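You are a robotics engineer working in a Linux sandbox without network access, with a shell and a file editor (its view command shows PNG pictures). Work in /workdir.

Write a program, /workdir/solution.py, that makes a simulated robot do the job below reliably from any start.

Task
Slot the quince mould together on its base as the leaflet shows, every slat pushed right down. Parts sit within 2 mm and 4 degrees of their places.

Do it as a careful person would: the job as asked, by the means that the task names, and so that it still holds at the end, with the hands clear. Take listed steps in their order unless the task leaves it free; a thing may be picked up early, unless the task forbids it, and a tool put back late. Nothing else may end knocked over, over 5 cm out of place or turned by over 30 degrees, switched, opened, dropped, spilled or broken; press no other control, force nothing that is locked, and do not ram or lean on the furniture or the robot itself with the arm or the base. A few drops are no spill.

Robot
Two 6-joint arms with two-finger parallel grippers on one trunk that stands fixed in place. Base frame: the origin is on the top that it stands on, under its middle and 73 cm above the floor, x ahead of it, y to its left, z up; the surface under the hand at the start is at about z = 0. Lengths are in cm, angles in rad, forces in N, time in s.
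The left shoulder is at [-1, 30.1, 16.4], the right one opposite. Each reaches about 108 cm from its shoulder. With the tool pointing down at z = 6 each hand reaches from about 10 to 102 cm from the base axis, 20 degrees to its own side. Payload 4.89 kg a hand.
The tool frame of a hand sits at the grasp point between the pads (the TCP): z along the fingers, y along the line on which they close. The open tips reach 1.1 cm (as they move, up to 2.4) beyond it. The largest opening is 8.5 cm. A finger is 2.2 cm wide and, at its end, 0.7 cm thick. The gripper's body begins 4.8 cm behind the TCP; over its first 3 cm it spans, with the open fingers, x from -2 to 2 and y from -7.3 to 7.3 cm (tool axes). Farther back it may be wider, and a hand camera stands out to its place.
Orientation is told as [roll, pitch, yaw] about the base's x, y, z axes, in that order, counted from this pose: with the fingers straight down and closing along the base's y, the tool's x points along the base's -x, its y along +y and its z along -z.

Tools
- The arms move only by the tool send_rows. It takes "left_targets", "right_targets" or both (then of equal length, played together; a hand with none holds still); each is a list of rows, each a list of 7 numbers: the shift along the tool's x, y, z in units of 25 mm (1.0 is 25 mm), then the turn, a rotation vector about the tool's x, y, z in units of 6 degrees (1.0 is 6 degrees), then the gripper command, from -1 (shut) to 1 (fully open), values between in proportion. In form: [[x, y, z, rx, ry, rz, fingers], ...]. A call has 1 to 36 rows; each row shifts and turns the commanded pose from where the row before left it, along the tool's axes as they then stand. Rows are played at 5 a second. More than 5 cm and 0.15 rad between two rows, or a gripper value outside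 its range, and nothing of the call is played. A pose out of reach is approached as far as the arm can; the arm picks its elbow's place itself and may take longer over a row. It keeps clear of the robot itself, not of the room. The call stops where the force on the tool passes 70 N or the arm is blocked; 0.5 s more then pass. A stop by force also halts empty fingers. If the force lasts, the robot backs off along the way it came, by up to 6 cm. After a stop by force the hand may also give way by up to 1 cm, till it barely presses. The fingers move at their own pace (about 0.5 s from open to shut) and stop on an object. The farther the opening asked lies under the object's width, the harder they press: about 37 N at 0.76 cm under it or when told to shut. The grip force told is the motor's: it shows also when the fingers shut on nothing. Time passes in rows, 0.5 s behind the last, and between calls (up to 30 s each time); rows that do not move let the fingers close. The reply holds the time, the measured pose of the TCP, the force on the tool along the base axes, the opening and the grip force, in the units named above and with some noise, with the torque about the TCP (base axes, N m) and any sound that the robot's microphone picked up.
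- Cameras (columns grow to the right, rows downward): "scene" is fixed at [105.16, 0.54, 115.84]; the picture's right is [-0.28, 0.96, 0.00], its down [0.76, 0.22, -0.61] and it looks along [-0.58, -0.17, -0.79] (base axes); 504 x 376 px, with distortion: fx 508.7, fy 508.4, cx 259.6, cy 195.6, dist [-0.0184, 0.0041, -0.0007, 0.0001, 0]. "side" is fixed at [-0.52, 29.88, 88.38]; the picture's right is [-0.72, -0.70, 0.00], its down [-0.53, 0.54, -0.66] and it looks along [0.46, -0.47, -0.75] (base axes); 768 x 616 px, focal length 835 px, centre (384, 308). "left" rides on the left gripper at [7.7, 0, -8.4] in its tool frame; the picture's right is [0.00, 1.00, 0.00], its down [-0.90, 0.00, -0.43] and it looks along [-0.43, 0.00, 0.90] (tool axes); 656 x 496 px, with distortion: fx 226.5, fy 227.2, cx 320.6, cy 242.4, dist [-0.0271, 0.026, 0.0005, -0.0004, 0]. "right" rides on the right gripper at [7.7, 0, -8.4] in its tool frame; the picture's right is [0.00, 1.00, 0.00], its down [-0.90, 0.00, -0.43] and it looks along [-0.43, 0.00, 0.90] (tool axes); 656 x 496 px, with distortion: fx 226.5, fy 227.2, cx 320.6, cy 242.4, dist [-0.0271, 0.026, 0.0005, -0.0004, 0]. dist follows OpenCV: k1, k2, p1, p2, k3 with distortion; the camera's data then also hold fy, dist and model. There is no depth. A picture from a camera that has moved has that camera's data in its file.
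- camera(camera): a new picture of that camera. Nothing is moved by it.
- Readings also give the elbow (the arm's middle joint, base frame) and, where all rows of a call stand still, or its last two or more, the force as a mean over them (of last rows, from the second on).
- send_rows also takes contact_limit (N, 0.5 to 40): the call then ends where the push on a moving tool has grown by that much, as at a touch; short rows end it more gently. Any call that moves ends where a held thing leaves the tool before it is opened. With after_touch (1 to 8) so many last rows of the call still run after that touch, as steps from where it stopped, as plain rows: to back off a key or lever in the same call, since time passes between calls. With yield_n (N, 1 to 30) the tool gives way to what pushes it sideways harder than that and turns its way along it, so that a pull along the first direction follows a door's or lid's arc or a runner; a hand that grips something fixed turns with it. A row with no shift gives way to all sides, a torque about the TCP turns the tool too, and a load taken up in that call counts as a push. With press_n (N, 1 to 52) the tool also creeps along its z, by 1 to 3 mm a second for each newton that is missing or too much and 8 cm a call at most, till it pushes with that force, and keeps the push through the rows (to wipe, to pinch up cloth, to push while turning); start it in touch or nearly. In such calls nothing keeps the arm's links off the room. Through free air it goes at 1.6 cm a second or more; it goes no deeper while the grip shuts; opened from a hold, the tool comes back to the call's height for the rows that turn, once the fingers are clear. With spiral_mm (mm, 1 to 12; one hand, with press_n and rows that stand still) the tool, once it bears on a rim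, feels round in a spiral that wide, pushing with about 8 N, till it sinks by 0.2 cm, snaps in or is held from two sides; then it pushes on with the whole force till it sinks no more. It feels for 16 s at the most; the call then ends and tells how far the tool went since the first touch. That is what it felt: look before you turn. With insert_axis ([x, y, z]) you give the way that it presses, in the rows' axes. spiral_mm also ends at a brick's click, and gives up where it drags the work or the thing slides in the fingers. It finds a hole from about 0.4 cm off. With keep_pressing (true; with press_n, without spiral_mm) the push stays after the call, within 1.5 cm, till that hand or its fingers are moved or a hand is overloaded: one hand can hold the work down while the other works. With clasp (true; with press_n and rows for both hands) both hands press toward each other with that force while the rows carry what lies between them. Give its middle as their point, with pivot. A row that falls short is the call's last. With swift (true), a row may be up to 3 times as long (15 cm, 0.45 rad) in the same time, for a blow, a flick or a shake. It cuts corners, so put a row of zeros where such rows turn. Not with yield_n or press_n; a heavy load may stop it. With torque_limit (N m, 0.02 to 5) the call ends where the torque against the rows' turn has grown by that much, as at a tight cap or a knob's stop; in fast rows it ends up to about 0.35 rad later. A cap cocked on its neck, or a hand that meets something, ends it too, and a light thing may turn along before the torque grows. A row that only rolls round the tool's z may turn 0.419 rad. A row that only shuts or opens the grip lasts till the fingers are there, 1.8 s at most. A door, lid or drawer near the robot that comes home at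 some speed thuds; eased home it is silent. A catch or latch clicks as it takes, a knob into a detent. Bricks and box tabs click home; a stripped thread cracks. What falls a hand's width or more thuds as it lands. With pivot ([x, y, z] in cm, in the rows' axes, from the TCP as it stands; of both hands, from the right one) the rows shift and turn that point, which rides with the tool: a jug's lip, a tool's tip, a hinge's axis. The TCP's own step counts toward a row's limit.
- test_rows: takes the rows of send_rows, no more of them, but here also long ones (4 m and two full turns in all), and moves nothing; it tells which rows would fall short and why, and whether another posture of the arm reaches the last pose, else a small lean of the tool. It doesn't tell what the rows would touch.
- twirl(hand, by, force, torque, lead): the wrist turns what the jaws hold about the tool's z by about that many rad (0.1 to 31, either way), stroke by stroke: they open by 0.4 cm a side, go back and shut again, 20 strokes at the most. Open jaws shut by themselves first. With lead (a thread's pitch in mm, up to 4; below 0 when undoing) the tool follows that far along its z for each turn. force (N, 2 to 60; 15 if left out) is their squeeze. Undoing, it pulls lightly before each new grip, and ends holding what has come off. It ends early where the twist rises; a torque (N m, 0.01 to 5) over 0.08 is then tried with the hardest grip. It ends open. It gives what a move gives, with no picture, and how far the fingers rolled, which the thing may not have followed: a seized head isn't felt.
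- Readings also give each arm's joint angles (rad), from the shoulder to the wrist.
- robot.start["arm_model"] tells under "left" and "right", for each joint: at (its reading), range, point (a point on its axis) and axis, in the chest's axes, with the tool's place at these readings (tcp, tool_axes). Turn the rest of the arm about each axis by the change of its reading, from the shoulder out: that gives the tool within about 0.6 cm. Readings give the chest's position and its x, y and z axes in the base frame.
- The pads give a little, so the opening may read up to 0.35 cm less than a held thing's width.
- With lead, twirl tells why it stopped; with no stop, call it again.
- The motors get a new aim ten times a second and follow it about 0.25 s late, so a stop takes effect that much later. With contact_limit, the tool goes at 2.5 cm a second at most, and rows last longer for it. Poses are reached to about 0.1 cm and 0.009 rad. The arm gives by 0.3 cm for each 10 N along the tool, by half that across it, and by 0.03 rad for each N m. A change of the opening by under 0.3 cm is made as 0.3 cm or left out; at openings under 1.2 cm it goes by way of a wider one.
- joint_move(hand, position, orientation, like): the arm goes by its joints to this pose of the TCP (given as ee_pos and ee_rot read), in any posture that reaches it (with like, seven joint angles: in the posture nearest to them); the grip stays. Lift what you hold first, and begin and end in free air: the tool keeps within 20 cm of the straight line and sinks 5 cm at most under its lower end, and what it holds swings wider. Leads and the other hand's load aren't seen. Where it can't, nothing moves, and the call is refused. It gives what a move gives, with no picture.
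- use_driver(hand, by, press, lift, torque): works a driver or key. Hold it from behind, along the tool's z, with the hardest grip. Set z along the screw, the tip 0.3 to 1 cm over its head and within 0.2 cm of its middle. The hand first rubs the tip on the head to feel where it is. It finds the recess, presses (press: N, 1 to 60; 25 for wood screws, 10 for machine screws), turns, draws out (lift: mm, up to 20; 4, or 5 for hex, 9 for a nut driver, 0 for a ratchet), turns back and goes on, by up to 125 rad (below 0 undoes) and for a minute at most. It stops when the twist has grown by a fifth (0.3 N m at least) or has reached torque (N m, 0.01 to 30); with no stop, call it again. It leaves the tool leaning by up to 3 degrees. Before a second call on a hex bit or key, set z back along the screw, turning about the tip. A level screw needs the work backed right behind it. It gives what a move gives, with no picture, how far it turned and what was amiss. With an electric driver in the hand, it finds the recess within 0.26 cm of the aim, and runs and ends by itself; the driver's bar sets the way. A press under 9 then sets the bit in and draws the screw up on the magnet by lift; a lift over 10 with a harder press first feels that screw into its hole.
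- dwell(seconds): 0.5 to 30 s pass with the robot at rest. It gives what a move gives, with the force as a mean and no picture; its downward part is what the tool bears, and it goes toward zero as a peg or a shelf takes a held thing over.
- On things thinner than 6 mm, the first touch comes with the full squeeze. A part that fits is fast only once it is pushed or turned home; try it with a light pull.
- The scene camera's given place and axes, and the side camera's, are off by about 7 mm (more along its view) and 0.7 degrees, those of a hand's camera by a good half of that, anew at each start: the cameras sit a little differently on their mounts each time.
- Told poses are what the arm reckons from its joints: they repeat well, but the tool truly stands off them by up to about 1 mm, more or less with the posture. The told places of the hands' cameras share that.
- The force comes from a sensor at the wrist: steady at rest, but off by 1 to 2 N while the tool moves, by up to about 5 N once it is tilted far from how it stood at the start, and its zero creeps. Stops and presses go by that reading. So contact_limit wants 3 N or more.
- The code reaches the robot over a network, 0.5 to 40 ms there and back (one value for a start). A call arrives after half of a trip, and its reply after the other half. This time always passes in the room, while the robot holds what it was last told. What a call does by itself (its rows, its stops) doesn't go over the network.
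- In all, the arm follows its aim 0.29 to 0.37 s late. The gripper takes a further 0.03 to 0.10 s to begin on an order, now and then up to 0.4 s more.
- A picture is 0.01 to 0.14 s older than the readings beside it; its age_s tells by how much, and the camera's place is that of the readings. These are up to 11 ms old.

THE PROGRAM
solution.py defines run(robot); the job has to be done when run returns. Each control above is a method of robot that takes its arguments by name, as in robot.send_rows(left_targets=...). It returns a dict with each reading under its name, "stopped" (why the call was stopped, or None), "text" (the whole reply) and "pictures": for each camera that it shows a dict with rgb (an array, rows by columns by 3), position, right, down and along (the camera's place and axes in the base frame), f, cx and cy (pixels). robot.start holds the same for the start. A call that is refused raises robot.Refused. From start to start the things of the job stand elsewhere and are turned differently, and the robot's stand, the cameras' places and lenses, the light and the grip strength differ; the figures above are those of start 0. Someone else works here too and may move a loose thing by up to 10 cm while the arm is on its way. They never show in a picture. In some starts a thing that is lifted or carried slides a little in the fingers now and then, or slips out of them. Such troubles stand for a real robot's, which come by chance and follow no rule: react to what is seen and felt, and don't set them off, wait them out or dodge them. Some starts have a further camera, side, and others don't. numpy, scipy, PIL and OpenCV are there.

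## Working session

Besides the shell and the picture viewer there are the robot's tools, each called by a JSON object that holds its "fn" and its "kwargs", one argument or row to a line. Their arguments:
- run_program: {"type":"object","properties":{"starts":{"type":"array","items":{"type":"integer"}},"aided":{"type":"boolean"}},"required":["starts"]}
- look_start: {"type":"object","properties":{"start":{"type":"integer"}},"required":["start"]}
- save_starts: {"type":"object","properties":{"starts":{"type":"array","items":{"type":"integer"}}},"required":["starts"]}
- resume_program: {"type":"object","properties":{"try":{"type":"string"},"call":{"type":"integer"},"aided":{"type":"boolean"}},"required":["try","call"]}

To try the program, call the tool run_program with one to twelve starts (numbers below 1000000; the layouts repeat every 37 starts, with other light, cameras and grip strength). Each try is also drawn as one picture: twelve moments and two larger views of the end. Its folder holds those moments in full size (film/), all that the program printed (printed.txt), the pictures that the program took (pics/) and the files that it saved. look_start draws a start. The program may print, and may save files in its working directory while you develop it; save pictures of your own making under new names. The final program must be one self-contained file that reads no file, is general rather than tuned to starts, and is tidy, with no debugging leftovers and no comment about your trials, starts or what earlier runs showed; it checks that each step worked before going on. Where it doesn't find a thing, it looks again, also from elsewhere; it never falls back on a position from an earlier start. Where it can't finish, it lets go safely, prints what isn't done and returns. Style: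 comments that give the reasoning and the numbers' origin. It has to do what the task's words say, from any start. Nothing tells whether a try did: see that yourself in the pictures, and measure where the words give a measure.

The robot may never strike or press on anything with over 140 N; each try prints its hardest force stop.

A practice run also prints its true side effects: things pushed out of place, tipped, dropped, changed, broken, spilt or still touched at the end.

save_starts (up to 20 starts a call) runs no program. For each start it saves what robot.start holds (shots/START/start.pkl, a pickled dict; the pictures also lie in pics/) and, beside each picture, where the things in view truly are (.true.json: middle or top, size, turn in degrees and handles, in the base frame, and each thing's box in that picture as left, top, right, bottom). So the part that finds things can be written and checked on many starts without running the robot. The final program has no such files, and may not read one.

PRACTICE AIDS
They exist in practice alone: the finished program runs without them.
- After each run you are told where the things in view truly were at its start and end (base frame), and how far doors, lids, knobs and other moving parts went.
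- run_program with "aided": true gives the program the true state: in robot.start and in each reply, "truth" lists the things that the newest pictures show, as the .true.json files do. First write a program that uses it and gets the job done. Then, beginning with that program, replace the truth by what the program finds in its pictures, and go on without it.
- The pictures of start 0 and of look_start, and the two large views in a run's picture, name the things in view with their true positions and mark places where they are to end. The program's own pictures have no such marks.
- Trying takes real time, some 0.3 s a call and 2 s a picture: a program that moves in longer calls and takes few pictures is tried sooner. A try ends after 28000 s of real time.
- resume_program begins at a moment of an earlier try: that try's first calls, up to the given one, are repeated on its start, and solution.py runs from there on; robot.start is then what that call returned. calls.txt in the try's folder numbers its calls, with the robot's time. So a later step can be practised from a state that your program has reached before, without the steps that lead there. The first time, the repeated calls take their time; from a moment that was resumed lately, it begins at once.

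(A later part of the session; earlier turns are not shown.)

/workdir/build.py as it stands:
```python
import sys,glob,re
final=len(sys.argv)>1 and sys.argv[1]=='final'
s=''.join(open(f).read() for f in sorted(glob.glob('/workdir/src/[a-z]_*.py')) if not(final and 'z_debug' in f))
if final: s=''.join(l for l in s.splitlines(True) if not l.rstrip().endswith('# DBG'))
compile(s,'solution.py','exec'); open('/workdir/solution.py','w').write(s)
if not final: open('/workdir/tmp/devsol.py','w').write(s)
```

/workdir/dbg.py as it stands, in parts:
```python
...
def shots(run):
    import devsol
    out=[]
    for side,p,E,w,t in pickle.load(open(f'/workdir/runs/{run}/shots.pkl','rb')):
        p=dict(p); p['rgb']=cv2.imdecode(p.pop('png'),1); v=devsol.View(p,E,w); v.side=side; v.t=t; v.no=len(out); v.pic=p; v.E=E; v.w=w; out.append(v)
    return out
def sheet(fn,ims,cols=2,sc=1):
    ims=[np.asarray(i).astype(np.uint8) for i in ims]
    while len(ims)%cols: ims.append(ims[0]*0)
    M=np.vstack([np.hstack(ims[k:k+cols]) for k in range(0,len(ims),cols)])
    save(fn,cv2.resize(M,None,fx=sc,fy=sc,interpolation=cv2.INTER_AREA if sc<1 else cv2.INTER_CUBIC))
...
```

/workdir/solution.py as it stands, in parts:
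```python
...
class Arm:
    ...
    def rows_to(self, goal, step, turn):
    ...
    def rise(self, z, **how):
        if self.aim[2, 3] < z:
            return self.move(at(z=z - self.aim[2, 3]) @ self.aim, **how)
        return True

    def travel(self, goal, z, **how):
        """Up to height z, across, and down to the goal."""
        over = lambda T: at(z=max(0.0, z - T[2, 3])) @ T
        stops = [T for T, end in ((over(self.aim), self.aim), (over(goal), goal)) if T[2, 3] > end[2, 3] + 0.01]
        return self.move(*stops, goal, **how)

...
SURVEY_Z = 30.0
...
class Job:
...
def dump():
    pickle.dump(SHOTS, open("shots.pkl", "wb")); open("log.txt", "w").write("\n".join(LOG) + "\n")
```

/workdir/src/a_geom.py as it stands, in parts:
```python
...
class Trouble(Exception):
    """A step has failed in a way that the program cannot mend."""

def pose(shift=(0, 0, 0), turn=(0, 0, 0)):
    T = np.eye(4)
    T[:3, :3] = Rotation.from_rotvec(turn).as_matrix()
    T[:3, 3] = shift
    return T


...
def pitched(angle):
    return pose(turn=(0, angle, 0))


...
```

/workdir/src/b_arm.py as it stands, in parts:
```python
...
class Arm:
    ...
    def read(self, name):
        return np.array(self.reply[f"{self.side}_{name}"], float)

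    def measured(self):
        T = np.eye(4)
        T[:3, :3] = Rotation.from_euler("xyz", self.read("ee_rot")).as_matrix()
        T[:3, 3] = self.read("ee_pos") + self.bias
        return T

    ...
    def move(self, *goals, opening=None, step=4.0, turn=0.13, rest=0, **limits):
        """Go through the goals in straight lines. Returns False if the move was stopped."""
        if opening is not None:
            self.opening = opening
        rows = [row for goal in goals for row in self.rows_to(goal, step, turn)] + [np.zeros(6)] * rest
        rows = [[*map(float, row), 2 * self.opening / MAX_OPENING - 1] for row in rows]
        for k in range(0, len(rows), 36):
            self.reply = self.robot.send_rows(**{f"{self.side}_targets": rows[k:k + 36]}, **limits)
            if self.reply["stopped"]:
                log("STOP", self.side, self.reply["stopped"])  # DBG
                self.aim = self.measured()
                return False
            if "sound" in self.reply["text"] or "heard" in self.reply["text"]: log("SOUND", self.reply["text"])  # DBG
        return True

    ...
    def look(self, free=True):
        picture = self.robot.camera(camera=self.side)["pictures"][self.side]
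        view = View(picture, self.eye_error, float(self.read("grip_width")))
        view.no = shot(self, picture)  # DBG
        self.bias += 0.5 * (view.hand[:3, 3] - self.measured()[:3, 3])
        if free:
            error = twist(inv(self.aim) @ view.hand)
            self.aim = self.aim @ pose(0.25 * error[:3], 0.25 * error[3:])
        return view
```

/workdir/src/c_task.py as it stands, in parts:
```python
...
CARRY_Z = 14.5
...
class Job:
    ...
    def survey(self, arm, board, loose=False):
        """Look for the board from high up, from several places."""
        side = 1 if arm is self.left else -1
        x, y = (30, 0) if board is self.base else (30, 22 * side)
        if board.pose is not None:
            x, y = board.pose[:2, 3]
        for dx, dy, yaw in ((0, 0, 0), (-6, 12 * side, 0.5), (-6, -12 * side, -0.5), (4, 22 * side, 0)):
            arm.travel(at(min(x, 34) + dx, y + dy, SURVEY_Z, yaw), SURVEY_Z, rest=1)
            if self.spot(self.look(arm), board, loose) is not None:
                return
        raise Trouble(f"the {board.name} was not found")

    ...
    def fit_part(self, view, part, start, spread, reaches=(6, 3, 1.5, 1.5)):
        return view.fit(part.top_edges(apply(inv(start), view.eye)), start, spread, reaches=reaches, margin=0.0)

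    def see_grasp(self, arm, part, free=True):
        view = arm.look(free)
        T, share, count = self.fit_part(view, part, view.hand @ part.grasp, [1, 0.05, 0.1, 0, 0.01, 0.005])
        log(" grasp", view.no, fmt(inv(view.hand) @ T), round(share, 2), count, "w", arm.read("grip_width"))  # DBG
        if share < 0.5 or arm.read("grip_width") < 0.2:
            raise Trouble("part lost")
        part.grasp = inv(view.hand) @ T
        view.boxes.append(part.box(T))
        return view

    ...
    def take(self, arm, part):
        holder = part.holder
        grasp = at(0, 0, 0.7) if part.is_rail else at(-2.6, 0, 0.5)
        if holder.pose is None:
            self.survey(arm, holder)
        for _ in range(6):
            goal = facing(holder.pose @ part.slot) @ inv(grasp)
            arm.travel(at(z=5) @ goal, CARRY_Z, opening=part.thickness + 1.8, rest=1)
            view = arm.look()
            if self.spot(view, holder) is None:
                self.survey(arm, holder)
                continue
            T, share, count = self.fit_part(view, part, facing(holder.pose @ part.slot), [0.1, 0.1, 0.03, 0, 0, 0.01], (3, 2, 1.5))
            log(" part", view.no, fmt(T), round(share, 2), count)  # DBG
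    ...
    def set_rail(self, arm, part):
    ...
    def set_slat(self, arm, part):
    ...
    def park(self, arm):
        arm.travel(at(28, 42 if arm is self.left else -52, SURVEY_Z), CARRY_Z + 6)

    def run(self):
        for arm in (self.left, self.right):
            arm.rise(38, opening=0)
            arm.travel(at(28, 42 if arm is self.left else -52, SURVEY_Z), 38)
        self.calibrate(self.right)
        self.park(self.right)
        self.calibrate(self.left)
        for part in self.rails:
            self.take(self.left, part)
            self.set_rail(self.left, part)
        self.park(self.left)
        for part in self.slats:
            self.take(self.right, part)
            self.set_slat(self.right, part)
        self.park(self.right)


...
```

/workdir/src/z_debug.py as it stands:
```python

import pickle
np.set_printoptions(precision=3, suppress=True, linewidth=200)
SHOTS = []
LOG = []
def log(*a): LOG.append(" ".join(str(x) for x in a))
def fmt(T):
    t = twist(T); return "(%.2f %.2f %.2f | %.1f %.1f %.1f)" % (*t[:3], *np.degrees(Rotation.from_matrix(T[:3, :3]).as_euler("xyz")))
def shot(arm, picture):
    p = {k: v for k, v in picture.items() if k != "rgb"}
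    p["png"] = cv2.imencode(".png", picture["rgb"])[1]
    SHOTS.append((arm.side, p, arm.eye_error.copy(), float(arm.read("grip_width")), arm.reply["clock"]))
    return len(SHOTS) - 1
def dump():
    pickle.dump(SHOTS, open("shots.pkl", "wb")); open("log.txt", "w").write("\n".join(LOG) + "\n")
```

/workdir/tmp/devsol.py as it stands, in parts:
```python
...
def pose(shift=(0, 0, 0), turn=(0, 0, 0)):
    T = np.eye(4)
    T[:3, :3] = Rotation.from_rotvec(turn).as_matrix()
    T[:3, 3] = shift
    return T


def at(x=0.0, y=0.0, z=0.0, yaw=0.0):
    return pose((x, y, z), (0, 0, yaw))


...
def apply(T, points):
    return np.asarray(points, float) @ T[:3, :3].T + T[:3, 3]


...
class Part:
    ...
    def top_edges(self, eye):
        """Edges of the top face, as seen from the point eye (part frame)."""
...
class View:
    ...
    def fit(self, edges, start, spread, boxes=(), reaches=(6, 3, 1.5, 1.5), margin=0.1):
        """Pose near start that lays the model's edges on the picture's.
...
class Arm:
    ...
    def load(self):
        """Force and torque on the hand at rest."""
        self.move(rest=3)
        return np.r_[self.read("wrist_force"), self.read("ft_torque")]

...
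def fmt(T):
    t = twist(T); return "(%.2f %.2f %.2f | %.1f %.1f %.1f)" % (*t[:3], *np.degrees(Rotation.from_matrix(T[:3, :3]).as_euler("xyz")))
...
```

View /workdir/tmp/a.png

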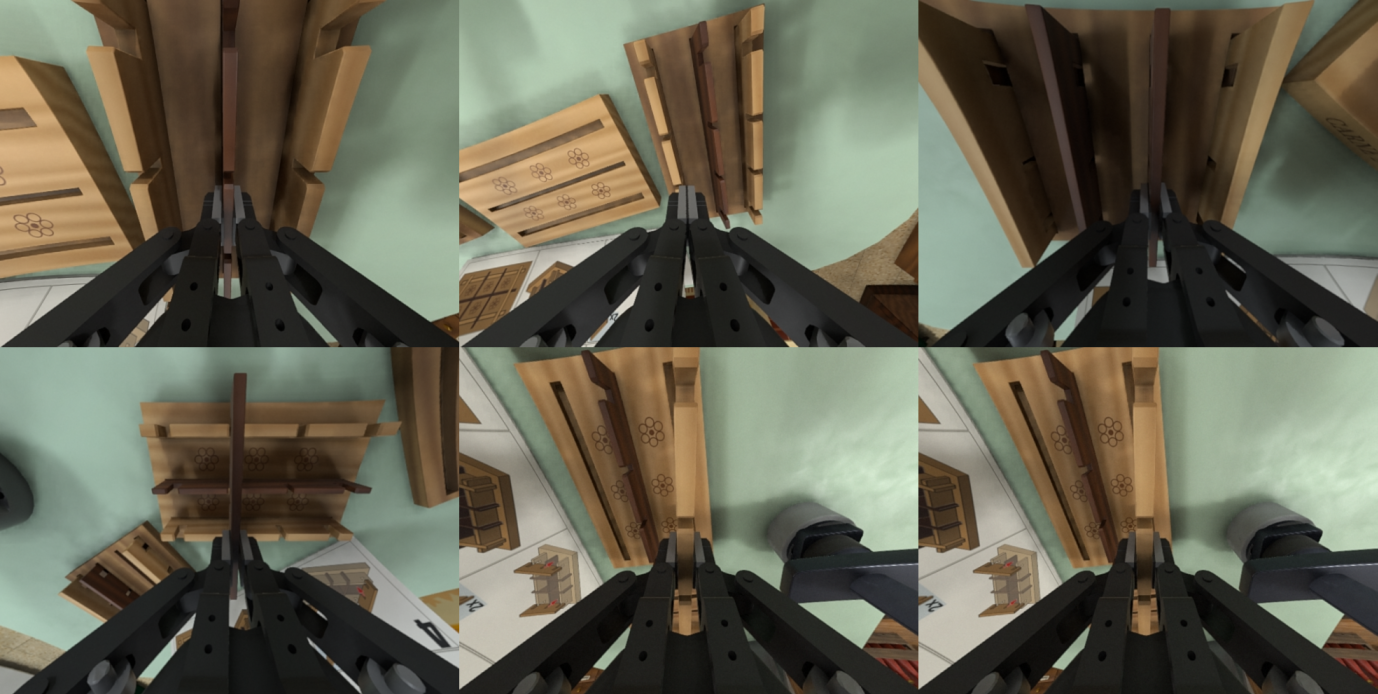

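View /workdir/start0/pics/000_scene.png

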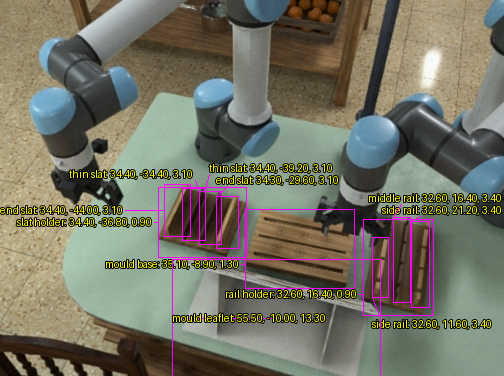

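```bash
cd /workdir && ls shots/1/pics; python3 -c "
import json
d=json.load(open('shots/1/pics/000_scene.true.json')); print(json.dumps(d)[:2500])"; cat runs/008_start1/calls.txt | tail -12; nproc; free -g
cat > tmp/t1.py <<'E'
import sys; sys.path.insert(0,'/workdir')
from dbg import *
import devsol as D
S=shots('008_start6'); v=S[40]
p=D.Part('t',False,0.6,0.5,None)
g=D.pose((-2.61,0.04,0.49))
res=[]
for dx in np.arange(-2,2.1,0.5):
  for dz in (-1,-.5,0):
    for pt in (-.15,-.075,0,.075,.15):
      st=v.hand@D.pose((0,0,dz),(0,pt,0))@g@D.at(dx)
      T,s,c=v.fit(p.top_edges(D.apply(D.inv(st),v.eye)),st,[1,.05,.5,0,.1,.005],reaches=(6,3,1.5,1.5),margin=0)
      res.append((s,c,D.fmt(D.inv(v.hand)@T)))
for r in sorted(res)[::-1][:15]: print(r)
sheet('tmp/a.png',[S[39].rgb[:,220:420],S[40].rgb[:,220:420]],2,2)
E
python3 tmp/t1.py
```

```text
000_left.json
000_left.png
000_left.true.json
000_right.json
000_right.png
000_right.true.json
000_scene.json
000_scene.png
000_scene.true.json
000_side.json
000_side.png
000_side.true.json
{"time_s": 0.0, "things": [{"name": "mould base", "centre": [34.0, -6.6, 1.3], "size": [26.0, 17.0, 2.6], "yaw": -82.0, "tilt": 0, "foot_top_z": [0.0, 2.6], "box": [234, 200, 356, 293]}, {"name": "side rail", "centre": [32.6, 21.2, 3.4], "size": [23.0, 1.0, 5.2], "yaw": 0.0, "tilt": 0, "foot_top_z": [0.8, 6.0], "box": [356, 169, 414, 235]}, {"name": "middle rail", "centre": [32.6, 16.4, 3.4], "size": [23.0, 0.6, 5.2], "yaw": 0.0, "tilt": 0, "foot_top_z": [0.8, 6.0], "box": [343, 173, 397, 241]}, {"name": "side rail", "centre": [32.6, 11.6, 3.4], "size": [23.0, 1.0, 5.2], "yaw": 0.0, "tilt": 0, "foot_top_z": [0.8, 6.0], "box": [328, 178, 382, 247]}, {"name": "end slat", "centre": [32.4, -28.1, 3.1], "size": [15.0, 1.0, 4.5], "yaw": 11.0, "tilt":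 0, "foot_top_z": [0.8, 5.3], "box": [194, 236, 231, 289]}, {"name": "thin slat", "centre": [33.3, -32.8, 3.1], "size": [15.0, 0.6, 4.5], "yaw": 11.0, "tilt": 0, "foot_top_z": [0.8, 5.3], "box": [177, 245, 212, 299]}, {"name": "thin slat", "centre": [34.2, -37.5, 3.1], "size": [15.0, 0.6, 4.5], "yaw": 11.0, "tilt": 0, "foot_top_z": [0.8, 5.3], "box": [159, 254, 193, 309]}, {"name": "end slat", "centre": [35.1, -42.3, 3.1], "size": [15.0, 1.0, 4.5], "yaw": 11.0, "tilt": 0, "foot_top_z": [0.8, 5.3], "box": [139, 263, 175, 322]}, {"name": "mould leaflet", "centre": [56.2, -12.1, 13.3], "size": [42.0, 19.3, 26.5], "yaw": -91.0, "tilt": 0, "foot_top_z": [0.0, 26.5], "box": [213, 236, 451, 393]}, {"name": "slat holder", "centre": [33.8, -35.2, 0.9], "size": [19.2, 17.4, 1.8], "yaw": -79.0, "tilt": 0, "foot_top_z": [0.0, 1.8], "box": [133, 238, 240, 334]}, {"name": "spinner crank", "centre": [105.0, 7.6, 20.9], "handles": [[105.0, 9.0, 22.7]], "moves": "turns", "axis": [0.0, 0.0, -1.0], "pivot": [105.0, 3.0, 16.3], "now": -0.0, "shut_open": [0.0, 360.0]}, {"name": "rail holder", "centre": [32.6, 16.4, 0.9], "size": [14.4, 25.4, 1.8], "yaw": -90.0, "tilt": 0, "foot_top_z": [0.0, 1.8], "box": [320, 176, 418, 257]}, {"name": "spinner lid", "centre": [105.0, 3.2, 15.7], "handles": [[105.0, 15.4, 15.9]], "moves": "turns", "axis": [1.0, 0.0, 0.0], "pivot": [105.0, -8.6, 15.7], "now": -0.0, "shut_open": [0.0, 100.0]}]}
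26 45.4 s send_rows
27 45.5 s camera
28 48.5 s send_rows
29 48.5 s camera
30 49.4 s send_rows
31 51.7 s send_rows
32 51.7 s camera
33 53.2 s send_rows
34 53.2 s camera
35 54.7 s send_rows
36 56.0 s send_rows
37 56.0 s camera
2
               total        used        free      shared  buff/cache   available
Mem:               3           0           3           0           0           3
Swap:              0           0           0
(np.float64(0.8484848484848485), 84, '(-2.62 0.04 -0.97 | 0.0 -1.6 -0.2)')
(np.float64(0.8469387755102041), 83, '(-2.53 0.03 -0.87 | -0.0 -0.3 -0.1)')
(np.float64(0.8383838383838383), 83, '(-2.61 0.04 -0.96 | 0.0 -1.5 -0.1)')
(np.float64(0.8383838383838383), 83, '(-2.60 0.04 -0.95 | 0.0 -1.3 -0.1)')
(np.float64(0.8282828282828283), 82, '(-2.63 0.04 -0.99 | 0.0 -1.8 -0.2)')
(np.float64(0.8282828282828283), 82, '(-2.58 0.04 -0.93 | 0.0 -1.1 -0.1)')
(np.float64(0.8282828282828283), 82, '(-2.58 0.04 -0.93 | 0.0 -1.0 -0.1)')
(np.float64(0.8282828282828283), 82, '(-2.54 0.03 -0.88 | -0.0 -0.4 -0.1)')
(np.float64(0.8282828282828283), 82, '(-2.53 0.03 -0.87 | -0.0 -0.3 -0.1)')
(np.float64(0.8181818181818182), 81, '(-2.61 0.04 -0.96 | 0.0 -1.5 -0.1)')
(np.float64(0.8080808080808081), 80, '(-2.26 0.04 -1.00 | -0.0 0.2 -0.0)')
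(np.float64(0.797979797979798), 79, '(-2.68 0.04 -1.02 | 0.0 -2.4 -0.2)')
(np.float64(0.797979797979798), 79, '(-2.50 0.04 -0.92 | 0.0 -0.6 -0.1)')
(np.float64(0.7959183673469388), 78, '(-2.34 0.05 -1.05 | 0.0 -0.6 -0.1)')
(np.float64(0.79), 79, '(-2.52 0.04 -0.98 | 0.0 0.9 0.0)')
```

View /workdir/tmp/a.png

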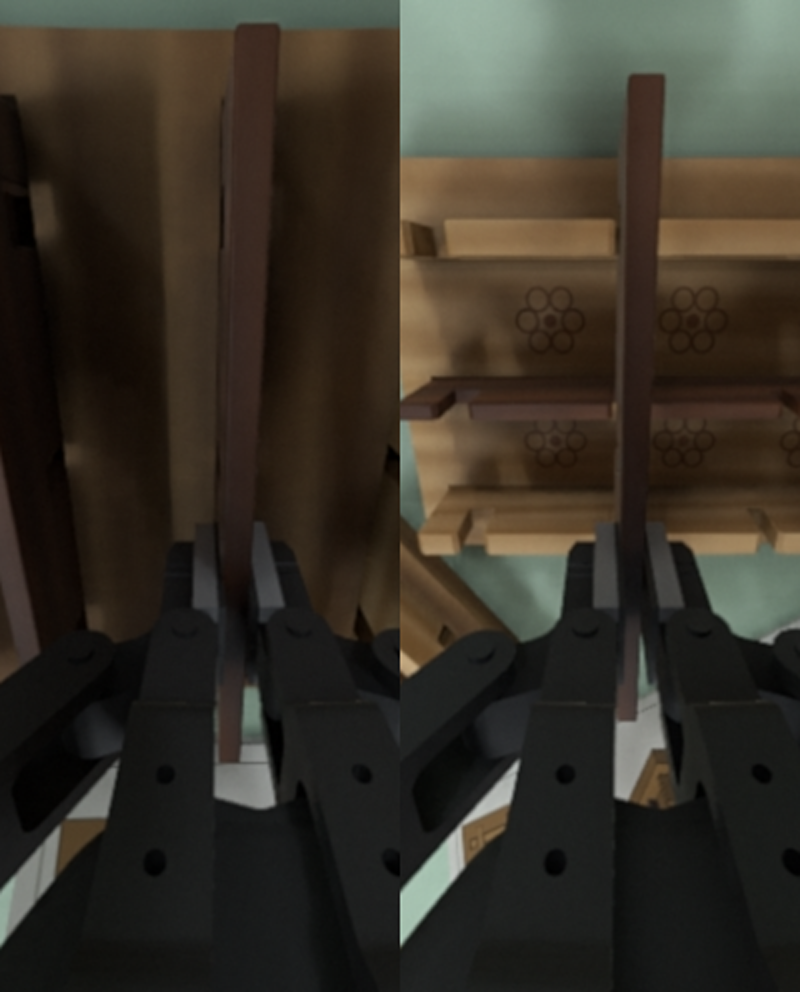

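```bash
cd /workdir && cat > tmp/exp_reach.py <<'E'

def run(robot):
    import pickle
    job = Job(robot)
    for arm in (job.left, job.right):
        arm.rise(38, opening=0)
        arm.travel(at(28, 42 if arm is job.left else -52, SURVEY_Z), 38)
    out = {}
    first = True
    for arm in (job.left, job.right):
        for x in (10, 14, 18, 22, 30, 45):
            for y in (-45, -25, -15, -8, 0, 8, 15, 25):
                for yaw in (-135, -90, -45, 0, 45, 90, 135):
                    keep = arm.aim.copy()
                    goal = at(x, y, 7, np.radians(yaw))
                    rows = arm.rows_to(at(z=7.5) @ goal, 6, 0.3) + arm.rows_to(goal, 4, 0.3)
                    arm.aim = keep
                    r = robot.test_rows(**{arm.side + "_targets": [[*map(float, q), -1.0] for q in rows]})
                    out[arm.side, x, y, yaw] = (len(rows), {k: v for k, v in r.items() if k != "pictures"})
                    if first: print(r); first = False
    pickle.dump(out, open("reach.pkl", "wb"))
    print(robot.start["arm_model"])
E
python3 build.py && cat tmp/exp_reach.py >> solution.py
```

```text
(no output)
```

{"fn": "run_program", "kwargs": {
  "starts": [10]
}}

```text
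start 10: the program ran to its end; ended at 12 s after 676 calls; force stops 0; side effects: none; picture: runs/009_start10/film.png
truly, at the start (base frame, cm): mould base middle [22.9, -11.6, 1.3], turned -91.0 degrees; side rail middle [22.6, 21.2, 3.4], turned 0.0 degrees; middle rail middle [22.6, 16.4, 3.4], turned 0.0 degrees; side rail middle [22.6, 11.6, 3.4], turned 0.0 degrees; end slat middle [24.0, -29.8, 3.1], turned 0.0 degrees; thin slat middle [24.0, -34.6, 3.1], turned 0.0 degrees; thin slat middle [24.0, -39.4, 3.1], turned 0.0 degrees; end slat middle [24.0, -44.2, 3.1], turned 0.0 degrees; mould leaflet middle [46.1, -13.7, 13.3], turned -91.0 degrees; rail holder middle [22.6, 16.4, 0.9], turned -90.0 degrees; spinner lid middle [95.0, 3.2, 15.7], turned to -0.0 degrees (shut 0.0, open 100.0)
truly, at the end (base frame, cm): mould base middle [22.9, -11.6, 1.3], turned -91.0 degrees; side rail middle [22.6, 21.2, 3.4], turned 0.0 degrees; middle rail middle [22.6, 16.4, 3.4], turned 0.0 degrees; side rail middle [22.6, 11.6, 3.4], turned 0.0 degrees; end slat middle [24.0, -29.8, 3.1], turned 0.0 degrees; thin slat middle [24.0, -34.6, 3.1], turned 0.0 degrees; thin slat middle [24.0, -39.4, 3.1], turned 0.0 degrees; end slat middle [24.0, -44.2, 3.1], turned 0.0 degrees; slat holder middle [24.0, -37.0, 0.9], turned -90.0 degrees; rail holder middle [22.6, 16.4, 0.9], turned -90.0 degrees
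truly, parts that move: spinner lid turns from 0 (shut) to 100 (open) degrees: -0 at the start, -0 to -0 on the way, -0 at the end
{'stopped': None, 'text': 'left hand would fall short: row 10, 11, 12, 13, 14, 15, 16, 17, 18 (row 10: the arm would meet the other arm; short by 5.6 cm and 0.14 rad; no clear posture reaches the last pose from here)', 'left hand would fall short': 'row 10, 11, 12, 13, 14, 15, 16, 17, 18 (row 10: the arm would meet the other arm; short by 5.6 cm and 0.14 rad; no clear posture reaches the last pose from here)', 'pictures': {}}
{'left': {'at': [0.58067, 0.233, 0.0, 1.5139, 1.7469, 1.57062, 0.58154], 'range': [[-2.96706, 2.96706], [-1.65806, 1.95477], [0.0, 0.0], [0.03491, 2.86234], [-1.15192, 4.76475], [-2.96706, 2.96706], [-3.05433, 3.05433]], 'point': [[6.0, 42.0, 0.0], [-1.57, 30.46, 0.0], [-1.57, 30.46, 0.0], [13.82, 36.03, 41.35], [46.09, 14.86, 34.49], [39.12, 4.24, 34.49], [47.48, -1.25, 24.49]], 'axis': [[0.0, 0.0, -1.0], [0.5485, 0.8361, 0.0], [0.0, 0.0, 0.0], [0.5485, 0.8361, 0.0], [-0.5485, -0.8361, 0.0], [0.8361, -0.5485, 0.0], [0.0002, 0.0002, 1.0]], 'slides': [False, False, False, False, False, False, False], 'tcp': [47.48, -1.25, 10.28], 'tool_axes': [[-1.0, -0.0009, 0.0002], [-0.0009, 1.0, -0.0002], [-0.0002, -0.0002, -1.0]]}, 'right': {'at': [0.00681, 0.25709, 0.0, 1.4837, 1.74062, 1.57062, 0.00663], 'range': [[-2.96706, 2.96706], [-1.65806, 1.95477], [0.0, 0.0], [0.03491, 2.86234], [-1.15192, 4.76475], [-2.96706, 2.96706], [-3.05433, 3.05433]], 'point': [[6.0, -42.0, 0.0], [5.91, -28.2, 0.0], [5.91, -28.2, 0.0], [16.8, -41.23, 41.11], [55.44, -40.96, 34.47], [55.35, -28.26, 34.47], [65.35, -28.19, 24.47]], 'axis': [[0.0, 0.0, 1.0], [-0.0068, 1.0, 0.0], [0.0, 0.0, 0.0], [-0.0068, 1.0, 0.0], [0.0068, -1.0, 0.0], [-1.0, -0.0068,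 0.0002], [-0.0002, 0.0002, -1.0]], 'slides': [False, False, False, False, False, False, False], 'tcp': [65.35, -28.19, 10.27], 'tool_axes': [[-1.0, -0.0001, 0.0002], [-0.0001, 1.0, 0.0002], [-0.0002, 0.0002, -1.0]]}}
```

```bash
cd /workdir && cat > tmp/t2.py <<'E'
import pickle,re,collections
o=pickle.load(open('runs/009_start10/reach.pkl','rb'))
why=collections.Counter()
for side in ('left','right'):
    print(side,'yaws -135..135; columns y',(-45,-25,-15,-8,0,8,15,25))
    for x in (10,14,18,22,30,45):
        line=''
        for y in (-45,-25,-15,-8,0,8,15,25):
            for yaw in (-135,-90,-45,0,45,90,135):
                n,r=o[side,x,y,yaw]; t=r['text']
                if 'fall short' not in t or 'no row' in t: c='.'
                else:
                    w=re.search(r'\(row \d+: ([^;]*);',t).group(1); why[w]+=1
                    rows=[int(k) for k in re.search(r'short: row ([\d, ]+)',t).group(1).replace(' ','').split(',')]
                    c='o' if 'other arm' in w else 'J' if 'joint' in w or 'limit' in w else 'S'
                    if n not in rows: c=c.lower() if c!='o' else ','
                line+=c
            line+='  '
        print(x,line)
print(why)
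print(o['left',30,0,0]); print(o['left',18,-8,90]); print(o['left',18,-15,90]);print(o['left',18,-15,-90])
E
python3 tmp/t2.py
```

```text
left yaws -135..135; columns y (-45, -25, -15, -8, 0, 8, 15, 25)
10 ooooooo  ooooooo  ooooooo  ooooooJ  ......J  ......J  ......J  SSSSSSS  
14 ooooooo  ooooooo  ooooooo  ooooooJ  ......J  ......J  ......J  SSSSSSS  
18 ooooooo  ooooooo  ,,,,,oJ  ......J  ......J  ......J  .......  ..SS...  
22 ooooooo  ooooooJ  .....oJ  ......J  ......J  ......J  .......  .......  
30 ooooooo  ...oo.J  ......J  ......J  ......J  .......  .......  .......  
45 JJJJJJJ  ......J  ......J  .......  .......  .......  .......  .......  
right yaws -135..135; columns y (-45, -25, -15, -8, 0, 8, 15, 25)
10 SSSSSSS  SSSSSSS  SSSSSSS  SSSSSSS  SSSSSSS  SSSSSSS  SSSSSSS  SSSSSSS  
14 SSSSSSS  SSSSSSS  SSSSSSS  SSSSSSS  SSSSSSS  SSSSSSS  Jooooo.  Joooooo  
18 SSSSSSS  SSSSSSS  SSSSSSS  SSSSSSS  J......  J......  Joo....  Joooooo  
22 SSSSSSS  SSSSSSS  .......  J......  J......  J......  J.o....  Joooooo  
30 .......  .......  .......  .......  J......  J......  J......  J.oo...  
45 .......  .......  .......  .......  .......  .......  J......  J......  
Counter({"the arm would meet the robot's body": 156, 'the arm would meet the other arm': 125, 'joint 6 at its end (1 is at the shoulder)': 41, 'joint 3 at its end (1 is at the shoulder)': 6})
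(10, {'stopped': None, 'text': 'every row is in reach', 'every row is in reach': ''})
(11, {'stopped': None, 'text': 'every row is in reach', 'every row is in reach': ''})
(12, {'stopped': None, 'text': 'left hand would fall short: row 10, 11, 12 (row 10: the arm would meet the other arm; short by 3.1 cm and 0.087 rad; no clear posture reaches the last pose from here; it does with the tool turned by [-0.192, -0.192, 0.0] rad about the base axes)', 'left hand would fall short': 'row 10, 11, 12 (row 10: the arm would meet the other arm; short by 3.1 cm and 0.087 rad; no clear posture reaches the last pose from here; it does with the tool turned by [-0.192, -0.192, 0.0] rad about the base axes)'})
(12, {'stopped': None, 'text': 'left hand would fall short: row 10 (row 10: the arm would meet the other arm; short by 3.1 cm and 0.087 rad; another posture of the arm reaches the last pose)', 'left hand would fall short': 'row 10 (row 10: the arm would meet the other arm; short by 3.1 cm and 0.087 rad; another posture of the arm reaches the last pose)'})
```

```bash
cd /workdir && cat > tmp/t3.py <<'E'
import sys; sys.path.insert(0,'/workdir')
from dbg import *
import json,glob,pickle
ims=[cv2.imread(f'shots/{k}/pics/000_scene.png')[...,::-1] for k in range(0,37,2)]
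ims=[cv2.resize(i,(400,300)) for i in ims]
sheet('tmp/a.png',ims[:16],4,1)
for k in range(37):
    s=pickle.load(open(f'shots/{k}/start.pkl','rb'))
    th={}
    for f in glob.glob(f'shots/{k}/pics/*.true.json'):
        for t in json.load(open(f))['things']: th[t['name']]=t
    print(k,s['left_ee_pos'],s['right_ee_pos'],[(n,t['centre'][:2],t.get('yaw')) for n,t in th.items() if n in('mould base','slat holder','rail holder')],[n for n in th if 'mould' not in n and 'rail' not in n and 'slat' not in n])
E
python3 tmp/t3.py
```

```text
0 [47.47, 2.1, 29.91] [53.18, -52.31, 27.43] [('mould base', [35.1, -8.9], -87.0), ('rail holder', [32.6, 16.4], -90.0), ('slat holder', [34.4, -36.8], -90.0)] []
1 [64.18, 8.62, 26.53] [49.97, -57.68, 26.67] [('mould base', [34.0, -6.6], -82.0), ('slat holder', [33.8, -35.2], -79.0), ('rail holder', [32.6, 16.4], -90.0)] ['spinner crank', 'spinner lid']
2 [64.31, 7.12, 25.77] [49.22, -37.86, 27.96] [('mould base', [34.3, -6.3], -89.0), ('slat holder', [32.2, -34.8], -100.0), ('rail holder', [32.6, 16.4], -90.0)] ['spinner crank', 'spinner lid', 'spinner basket', 'salad spinner']
3 [56.08, -0.28, 34.5] [39.82, -45.82, 32.73] [('mould base', [33.7, -8.5], 69.0), ('slat holder', [37.5, -35.7], -87.0), ('rail holder', [37.2, 16.6], -89.0)] []
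4 [55.8, 5.14, 31.32] [58.73, -49.74, 29.21] [('mould base', [28.5, -5.3], -17.0), ('slat holder', [35.1, -36.2], -87.0), ('rail holder', [32.6, 16.4], -90.0)] []
5 [47.53, 0.16, 28.32] [56.79, -47.55, 31.75] [('mould base', [34.2, -10.3], -104.0), ('rail holder', [37.6, 16.4], -90.0), ('slat holder', [38.4, -37.4], -92.0)] []
6 [55.88, -5.17, 31.96] [44.0, -45.73, 33.49] [('mould base', [27.8, -9.1], -124.0), ('slat holder', [32.6, -36.3], -91.0), ('rail holder', [32.6, 16.4], -90.0)] []
7 [55.72, 6.36, 30.81] [47.34, -50.34, 32.4] [('mould base', [33.4, -7.2], -98.0), ('slat holder', [35.0, -36.7], -86.0), ('rail holder', [32.6, 16.4], -90.0)] []
8 [38.41, -5.7, 29.99] [30.86, -77.56, 28.03] [('mould base', [24.2, -9.1], -127.0), ('rail holder', [27.3, 16.3], -89.0), ('slat holder', [27.4, -36.3], -92.0)] []
9 [63.36, 2.19, 25.82] [58.07, -50.51, 33.77] [('mould base', [37.0, -7.6], -107.0), ('rail holder', [37.6, 16.4], -90.0), ('slat holder', [38.8, -37.1], -90.0)] []
10 [47.48, -1.24, 26.68] [65.33, -28.21, 26.66] [('mould base', [22.9, -11.6], -91.0), ('rail holder', [22.6, 16.4], -90.0)] ['spinner lid']
11 [56.06, -1.48, 32.02] [52.56, -51.53, 33.44] [('mould base', [31.3, -8.4], 103.0), ('slat holder', [30.4, -36.6], -105.0), ('rail holder', [32.6, 16.4], -90.0)] []
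12 [55.85, 5.16, 35.36] [45.05, -45.36, 24.48] [('mould base', [34.9, -8.6], 53.0), ('slat holder', [38.3, -35.8], -92.0), ('rail holder', [37.6, 16.4], -90.0)] []
13 [47.47, -0.28, 26.46] [55.57, -54.31, 33.37] [('mould base', [32.8, -7.8], -88.0), ('rail holder', [32.6, 16.4], -90.0), ('slat holder', [33.0, -36.8], -97.0)] []
14 [47.25, 3.53, 29.54] [49.5, -43.35, 26.92] [('mould base', [33.2, -6.5], -87.0), ('slat holder', [30.8, -37.4], -108.0), ('rail holder', [32.6, 16.4], -90.0)] []
15 [47.46, -0.06, 26.17] [54.45, -56.55, 26.18] [('mould base', [30.1, -10.7], -63.0), ('rail holder', [32.6, 16.4], -90.0), ('slat holder', [34.0, -37.0], -90.0)] []
16 [46.79, -7.4, 25.84] [56.25, -56.96, 31.59] [('mould base', [27.3, -10.9], -81.0), ('rail holder', [27.6, 16.4], -90.0), ('slat holder', [30.2, -37.3], -88.0)] []
17 [47.45, -1.49, 25.31] [50.8, -53.88, 34.33] [('mould base', [28.7, -10.4], -147.0), ('rail holder', [32.6, 16.4], -90.0), ('slat holder', [33.9, -36.0], -90.0)] []
18 [38.44, -5.42, 28.67] [31.09, -78.18, 28.77] [('mould base', [27.8, -12.0], -95.0), ('rail holder', [27.6, 16.4], -90.0), ('slat holder', [29.0, -37.0], -90.0)] []
19 [38.85, -0.62, 35.45] [56.24, -57.74, 25.41] [('mould base', [33.9, -9.1], -95.0), ('slat holder', [38.5, -35.6], -102.0), ('rail holder', [37.6, 16.4], -90.0)] []
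20 [47.47, 0.53, 28.07] [46.32, -51.58, 26.22] [('mould base', [32.7, -9.7], -76.0), ('slat holder', [32.9, -37.2], -90.0), ('rail holder', [31.4, 16.2], -82.0)] []
21 [55.93, 4.47, 31.83] [61.43, -51.11, 33.67] [('mould base', [33.3, -7.3], -99.0), ('rail holder', [32.6, 16.4], -90.0)] []
22 [38.47, -5.44, 29.16] [30.54, -77.8, 32.66] [('mould base', [27.9, -12.3], -91.0), ('rail holder', [27.6, 16.4], -90.0), ('slat holder', [29.0, -37.0], -90.0)] []
23 [55.94, 4.32, 25.99] [45.85, -40.11, 25.83] [('mould base', [31.6, -8.8], -86.0), ('slat holder', [33.6, -36.5], -85.0), ('rail holder', [32.6, 16.4], -90.0)] []
24 [38.79, -2.43, 34.73] [45.17, -53.0, 28.32] [('mould base', [27.9, -8.2], 38.0), ('slat holder', [32.4, -36.7], -95.0), ('rail holder', [32.6, 16.4], -90.0)] []
25 [56.11, 0.45, 24.6] [54.71, -53.71, 28.19] [('mould base', [31.1, -8.3], 105.0), ('rail holder', [32.6, 16.4], -90.0), ('slat holder', [32.6, -35.0], -94.0)] []
26 [55.9, 4.74, 33.26] [46.8, -38.3, 26.29] [('mould base', [28.8, -6.5], -13.0), ('slat holder', [34.4, -34.5], -87.0), ('rail holder', [32.6, 16.4], -90.0)] []
27 [55.92, 4.17, 33.68] [41.2, -42.78, 29.17] [('mould base', [31.7, -10.2], -102.0), ('slat holder', [33.6, -36.2], -93.0), ('rail holder', [32.6, 16.4], -90.0)] []
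28 [47.44, -2.28, 25.85] [47.56, -43.15, 33.16] [('mould base', [32.4, -11.5], -82.0), ('rail holder', [32.6, 16.4], -90.0), ('slat holder', [34.0, -37.0], -90.0)] []
29 [60.84, 5.48, 29.07] [57.01, -54.52, 29.65] [('mould base', [35.5, -9.2], -90.0), ('rail holder', [32.6, 16.4], -90.0), ('slat holder', [31.8, -37.1], -93.0)] ['spinner crank']
30 [59.52, -1.58, 28.44] [47.36, -50.68, 33.93] [('mould base', [29.4, -8.0], 17.0), ('slat holder', [32.5, -36.9], -103.0), ('rail holder', [32.6, 16.4], -90.0)] []
31 [47.38, -2.59, 29.75] [48.79, -50.54, 33.08] [('mould base', [32.7, -9.7], -103.0), ('rail holder', [32.6, 16.4], -90.0), ('slat holder', [32.4, -36.4], -89.0)] []
32 [47.02, -6.62, 25.99] [53.12, -50.45, 27.87] [('mould base', [28.4, -10.9], 40.0), ('slat holder', [34.0, -37.0], -90.0), ('rail holder', [32.6, 16.4], -90.0)] []
33 [47.4, -3.13, 24.45] [48.22, -51.35, 28.73] [('mould base', [35.0, -9.1], -86.0), ('rail holder', [32.6, 16.4], -90.0), ('slat holder', [33.1, -35.0], -97.0)] []
34 [56.09, 1.03, 24.92] [52.14, -55.75, 26.79] [('mould base', [34.9, -10.8], -94.0), ('rail holder', [32.6, 16.4], -90.0), ('slat holder', [31.9, -36.4], -95.0)] []
35 [38.76, -2.92, 33.6] [47.3, -48.79, 33.37] [('mould base', [29.5, -11.4], -85.0), ('slat holder', [29.0, -37.0], -90.0), ('rail holder', [26.6, 15.6], -84.0)] []
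36 [47.47, -1.65, 26.0] [49.79, -56.52, 29.88] [('mould base', [26.6, -11.7], -154.0), ('rail holder', [32.0, 16.3], -90.0), ('slat holder', [34.0, -37.0], -90.0)] []
```

View /workdir/tmp/a.png

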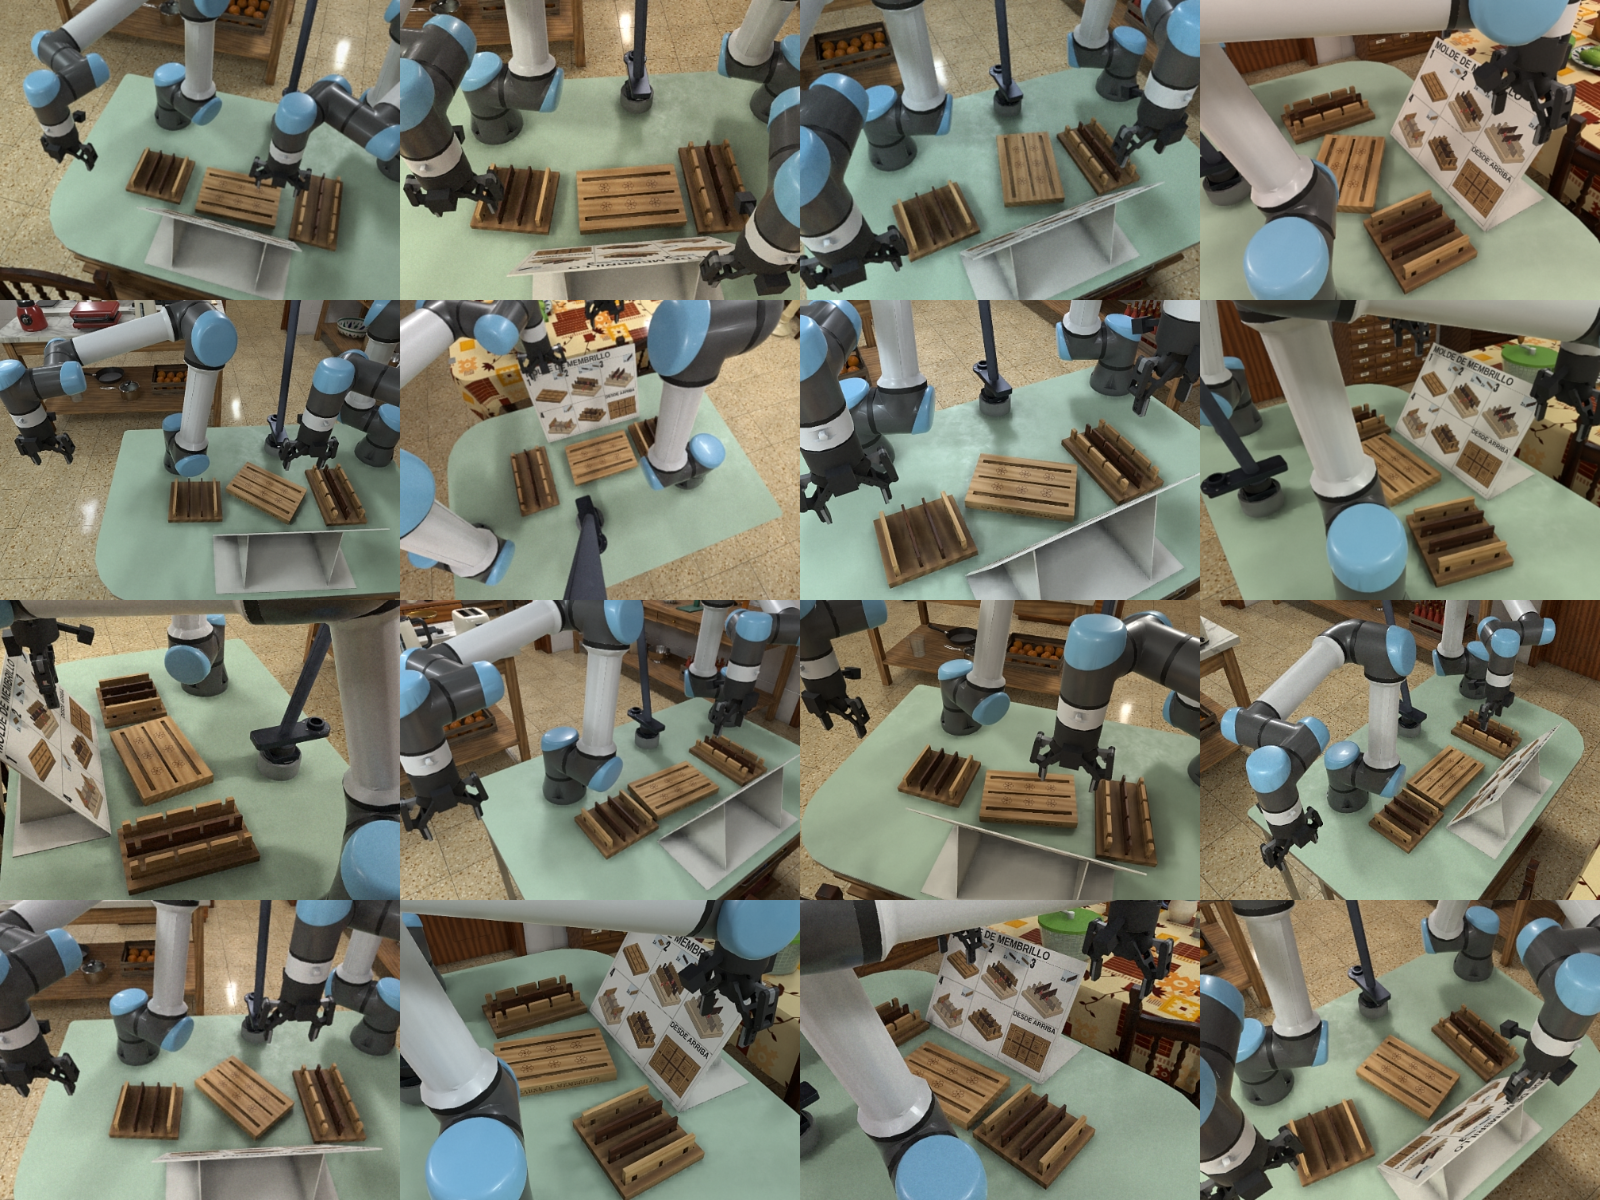

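```bash
cd /workdir
cp -r src tmp/src_v1
python3 - <<'E'
import re
p='/workdir/src/c_task.py'; s=open(p).read()
s=s.replace('''        if share < 0.5 or arm.read("grip_width") < 0.2:
            raise Trouble("part lost")
''','''        if arm.read("grip_width") < 0.2:
            raise Dropped
        if share < 0.6:
            fits = []
            for dz in np.arange(-3, 1.1, 0.4):
                for dx in (-1, -0.5, 0, 0.5, 1):
                    for pitch in (-0.2, -0.1, 0, 0.1, 0.2):
                        start = view.hand @ at(z=dz) @ pitched(pitch) @ part.grasp @ at(dx)
                        fits.append(self.fit_part(view, part, start, [1, 0.05, 1, 0, 0.02, 0.005]))
            T, share, count = max(fits, key=lambda f: f[1])
            log(" SLID", view.no, fmt(inv(view.hand) @ T), round(share, 2), count)  # DBG
            if share < 0.5:
                raise Trouble("part lost")
''')
s=s.replace('''arm.travel(at(28, 42 if arm is self.left else -52, SURVEY_Z), CARRY_Z + 6)''','''side = 1 if arm is self.left else -1
        arm.rise(CARRY_Z + 6)
        arm.move(at(32, 46 * side, SURVEY_Z), at(52, 52 * side, SURVEY_Z))''')
s=s.replace('''            arm.travel(at(28, 42 if arm is self.left else -52, SURVEY_Z), 38)''','''            arm.travel(at(52, 52 if arm is self.left else -52, SURVEY_Z), 38)''')
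s=s.replace('''            self.take(self.left, part)
            self.set_rail(self.left, part)''','''            self.install(self.left, part)''')
s=s.replace('''            self.take(self.right, part)
            self.set_slat(self.right, part)''','''            self.install(self.right, part)''')
s=s.replace('''    def run(self):
''','''    def install(self, arm, part):
        for _ in range(3):
            try:
                self.take(arm, part)
                return (self.set_rail if part.is_rail else self.set_slat)(arm, part)
            except Dropped:
                log("DROPPED", part.name, fmt(arm.measured()))  # DBG
                part.where, self.held = "holder", None
                for board in (self.base, part.holder):
                    for yaw, dy in ((0, 0), (-0.8, 0), (0.8, 0)):
                        arm.travel(at(*board.pose[:2, 3], 22, yaw) @ at(2, dy), 22, rest=1)
                        arm.look()

    def run(self):
''')
s=s.replace('''            arm.travel(at(min(x, 34) + dx''','''            if arm.aim[0, 3] > 45:
                arm.move(at(34, 44 * side, SURVEY_Z))
            arm.travel(at(min(x, 34) + dx''')
s=s.replace('''        if holder.pose is None:
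            self.survey(arm, holder)
''','''        if holder.pose is None or arm.aim[0, 3] > 50:
            self.survey(arm, holder)
''')
open(p,'w').write(s)
p='/workdir/src/a_geom.py'; s=open(p).read()
s=s.replace('''def pose(shift''','''class Dropped(Exception):
    """The held part has left the fingers."""


def pose(shift''',1)
open(p,'w').write(s)
p='/workdir/src/b_arm.py'; s=open(p).read()
s=s.replace('''            if "sound" in self.reply["text"] or "heard" in self.reply["text"]: log("SOUND", self.reply["text"])  # DBG
''','''''')
s=s.replace('''            if self.reply["stopped"]:
''','''            note(self)  # DBG
            if self.reply["stopped"]:
''')
s=s.replace('''        picture = self.robot.camera(camera=self.side)["pictures"][self.side]
''','''        reply = self.robot.camera(camera=self.side)
        truth(self, reply)  # DBG
        picture = reply["pictures"][self.side]
''')
open(p,'w').write(s)
p='/workdir/src/z_debug.py'; s=open(p).read()
s+='''KEYS = set()
def note(arm):
    for k, v in arm.reply.items():
        if k not in KEYS and k not in ("truth", "pictures", "text", "stopped", "clock") and not k.startswith(("left_", "right_", "chest")):
            log("NOTE", arm.reply["clock"], k, v)
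    if norm(arm.measured()[:3, 3] - arm.aim[:3, 3]) > 1 and not arm.reply["stopped"]: log("SHORT", fmt(arm.aim), arm.reply["text"])
def truth(arm, reply):
    if "truth" in reply:
        t = reply["truth"]; t = t["things"] if isinstance(t, dict) else t
        log("T", len(SHOTS), arm.reply["clock"], "hand", fmt(arm.measured()), [(q["name"], q["centre"], q.get("yaw"), q.get("tilt")) for q in t if "spinner" not in q["name"]])
'''
open(p,'w').write(s)
E
python3 build.py
```

```text
(no output)
```

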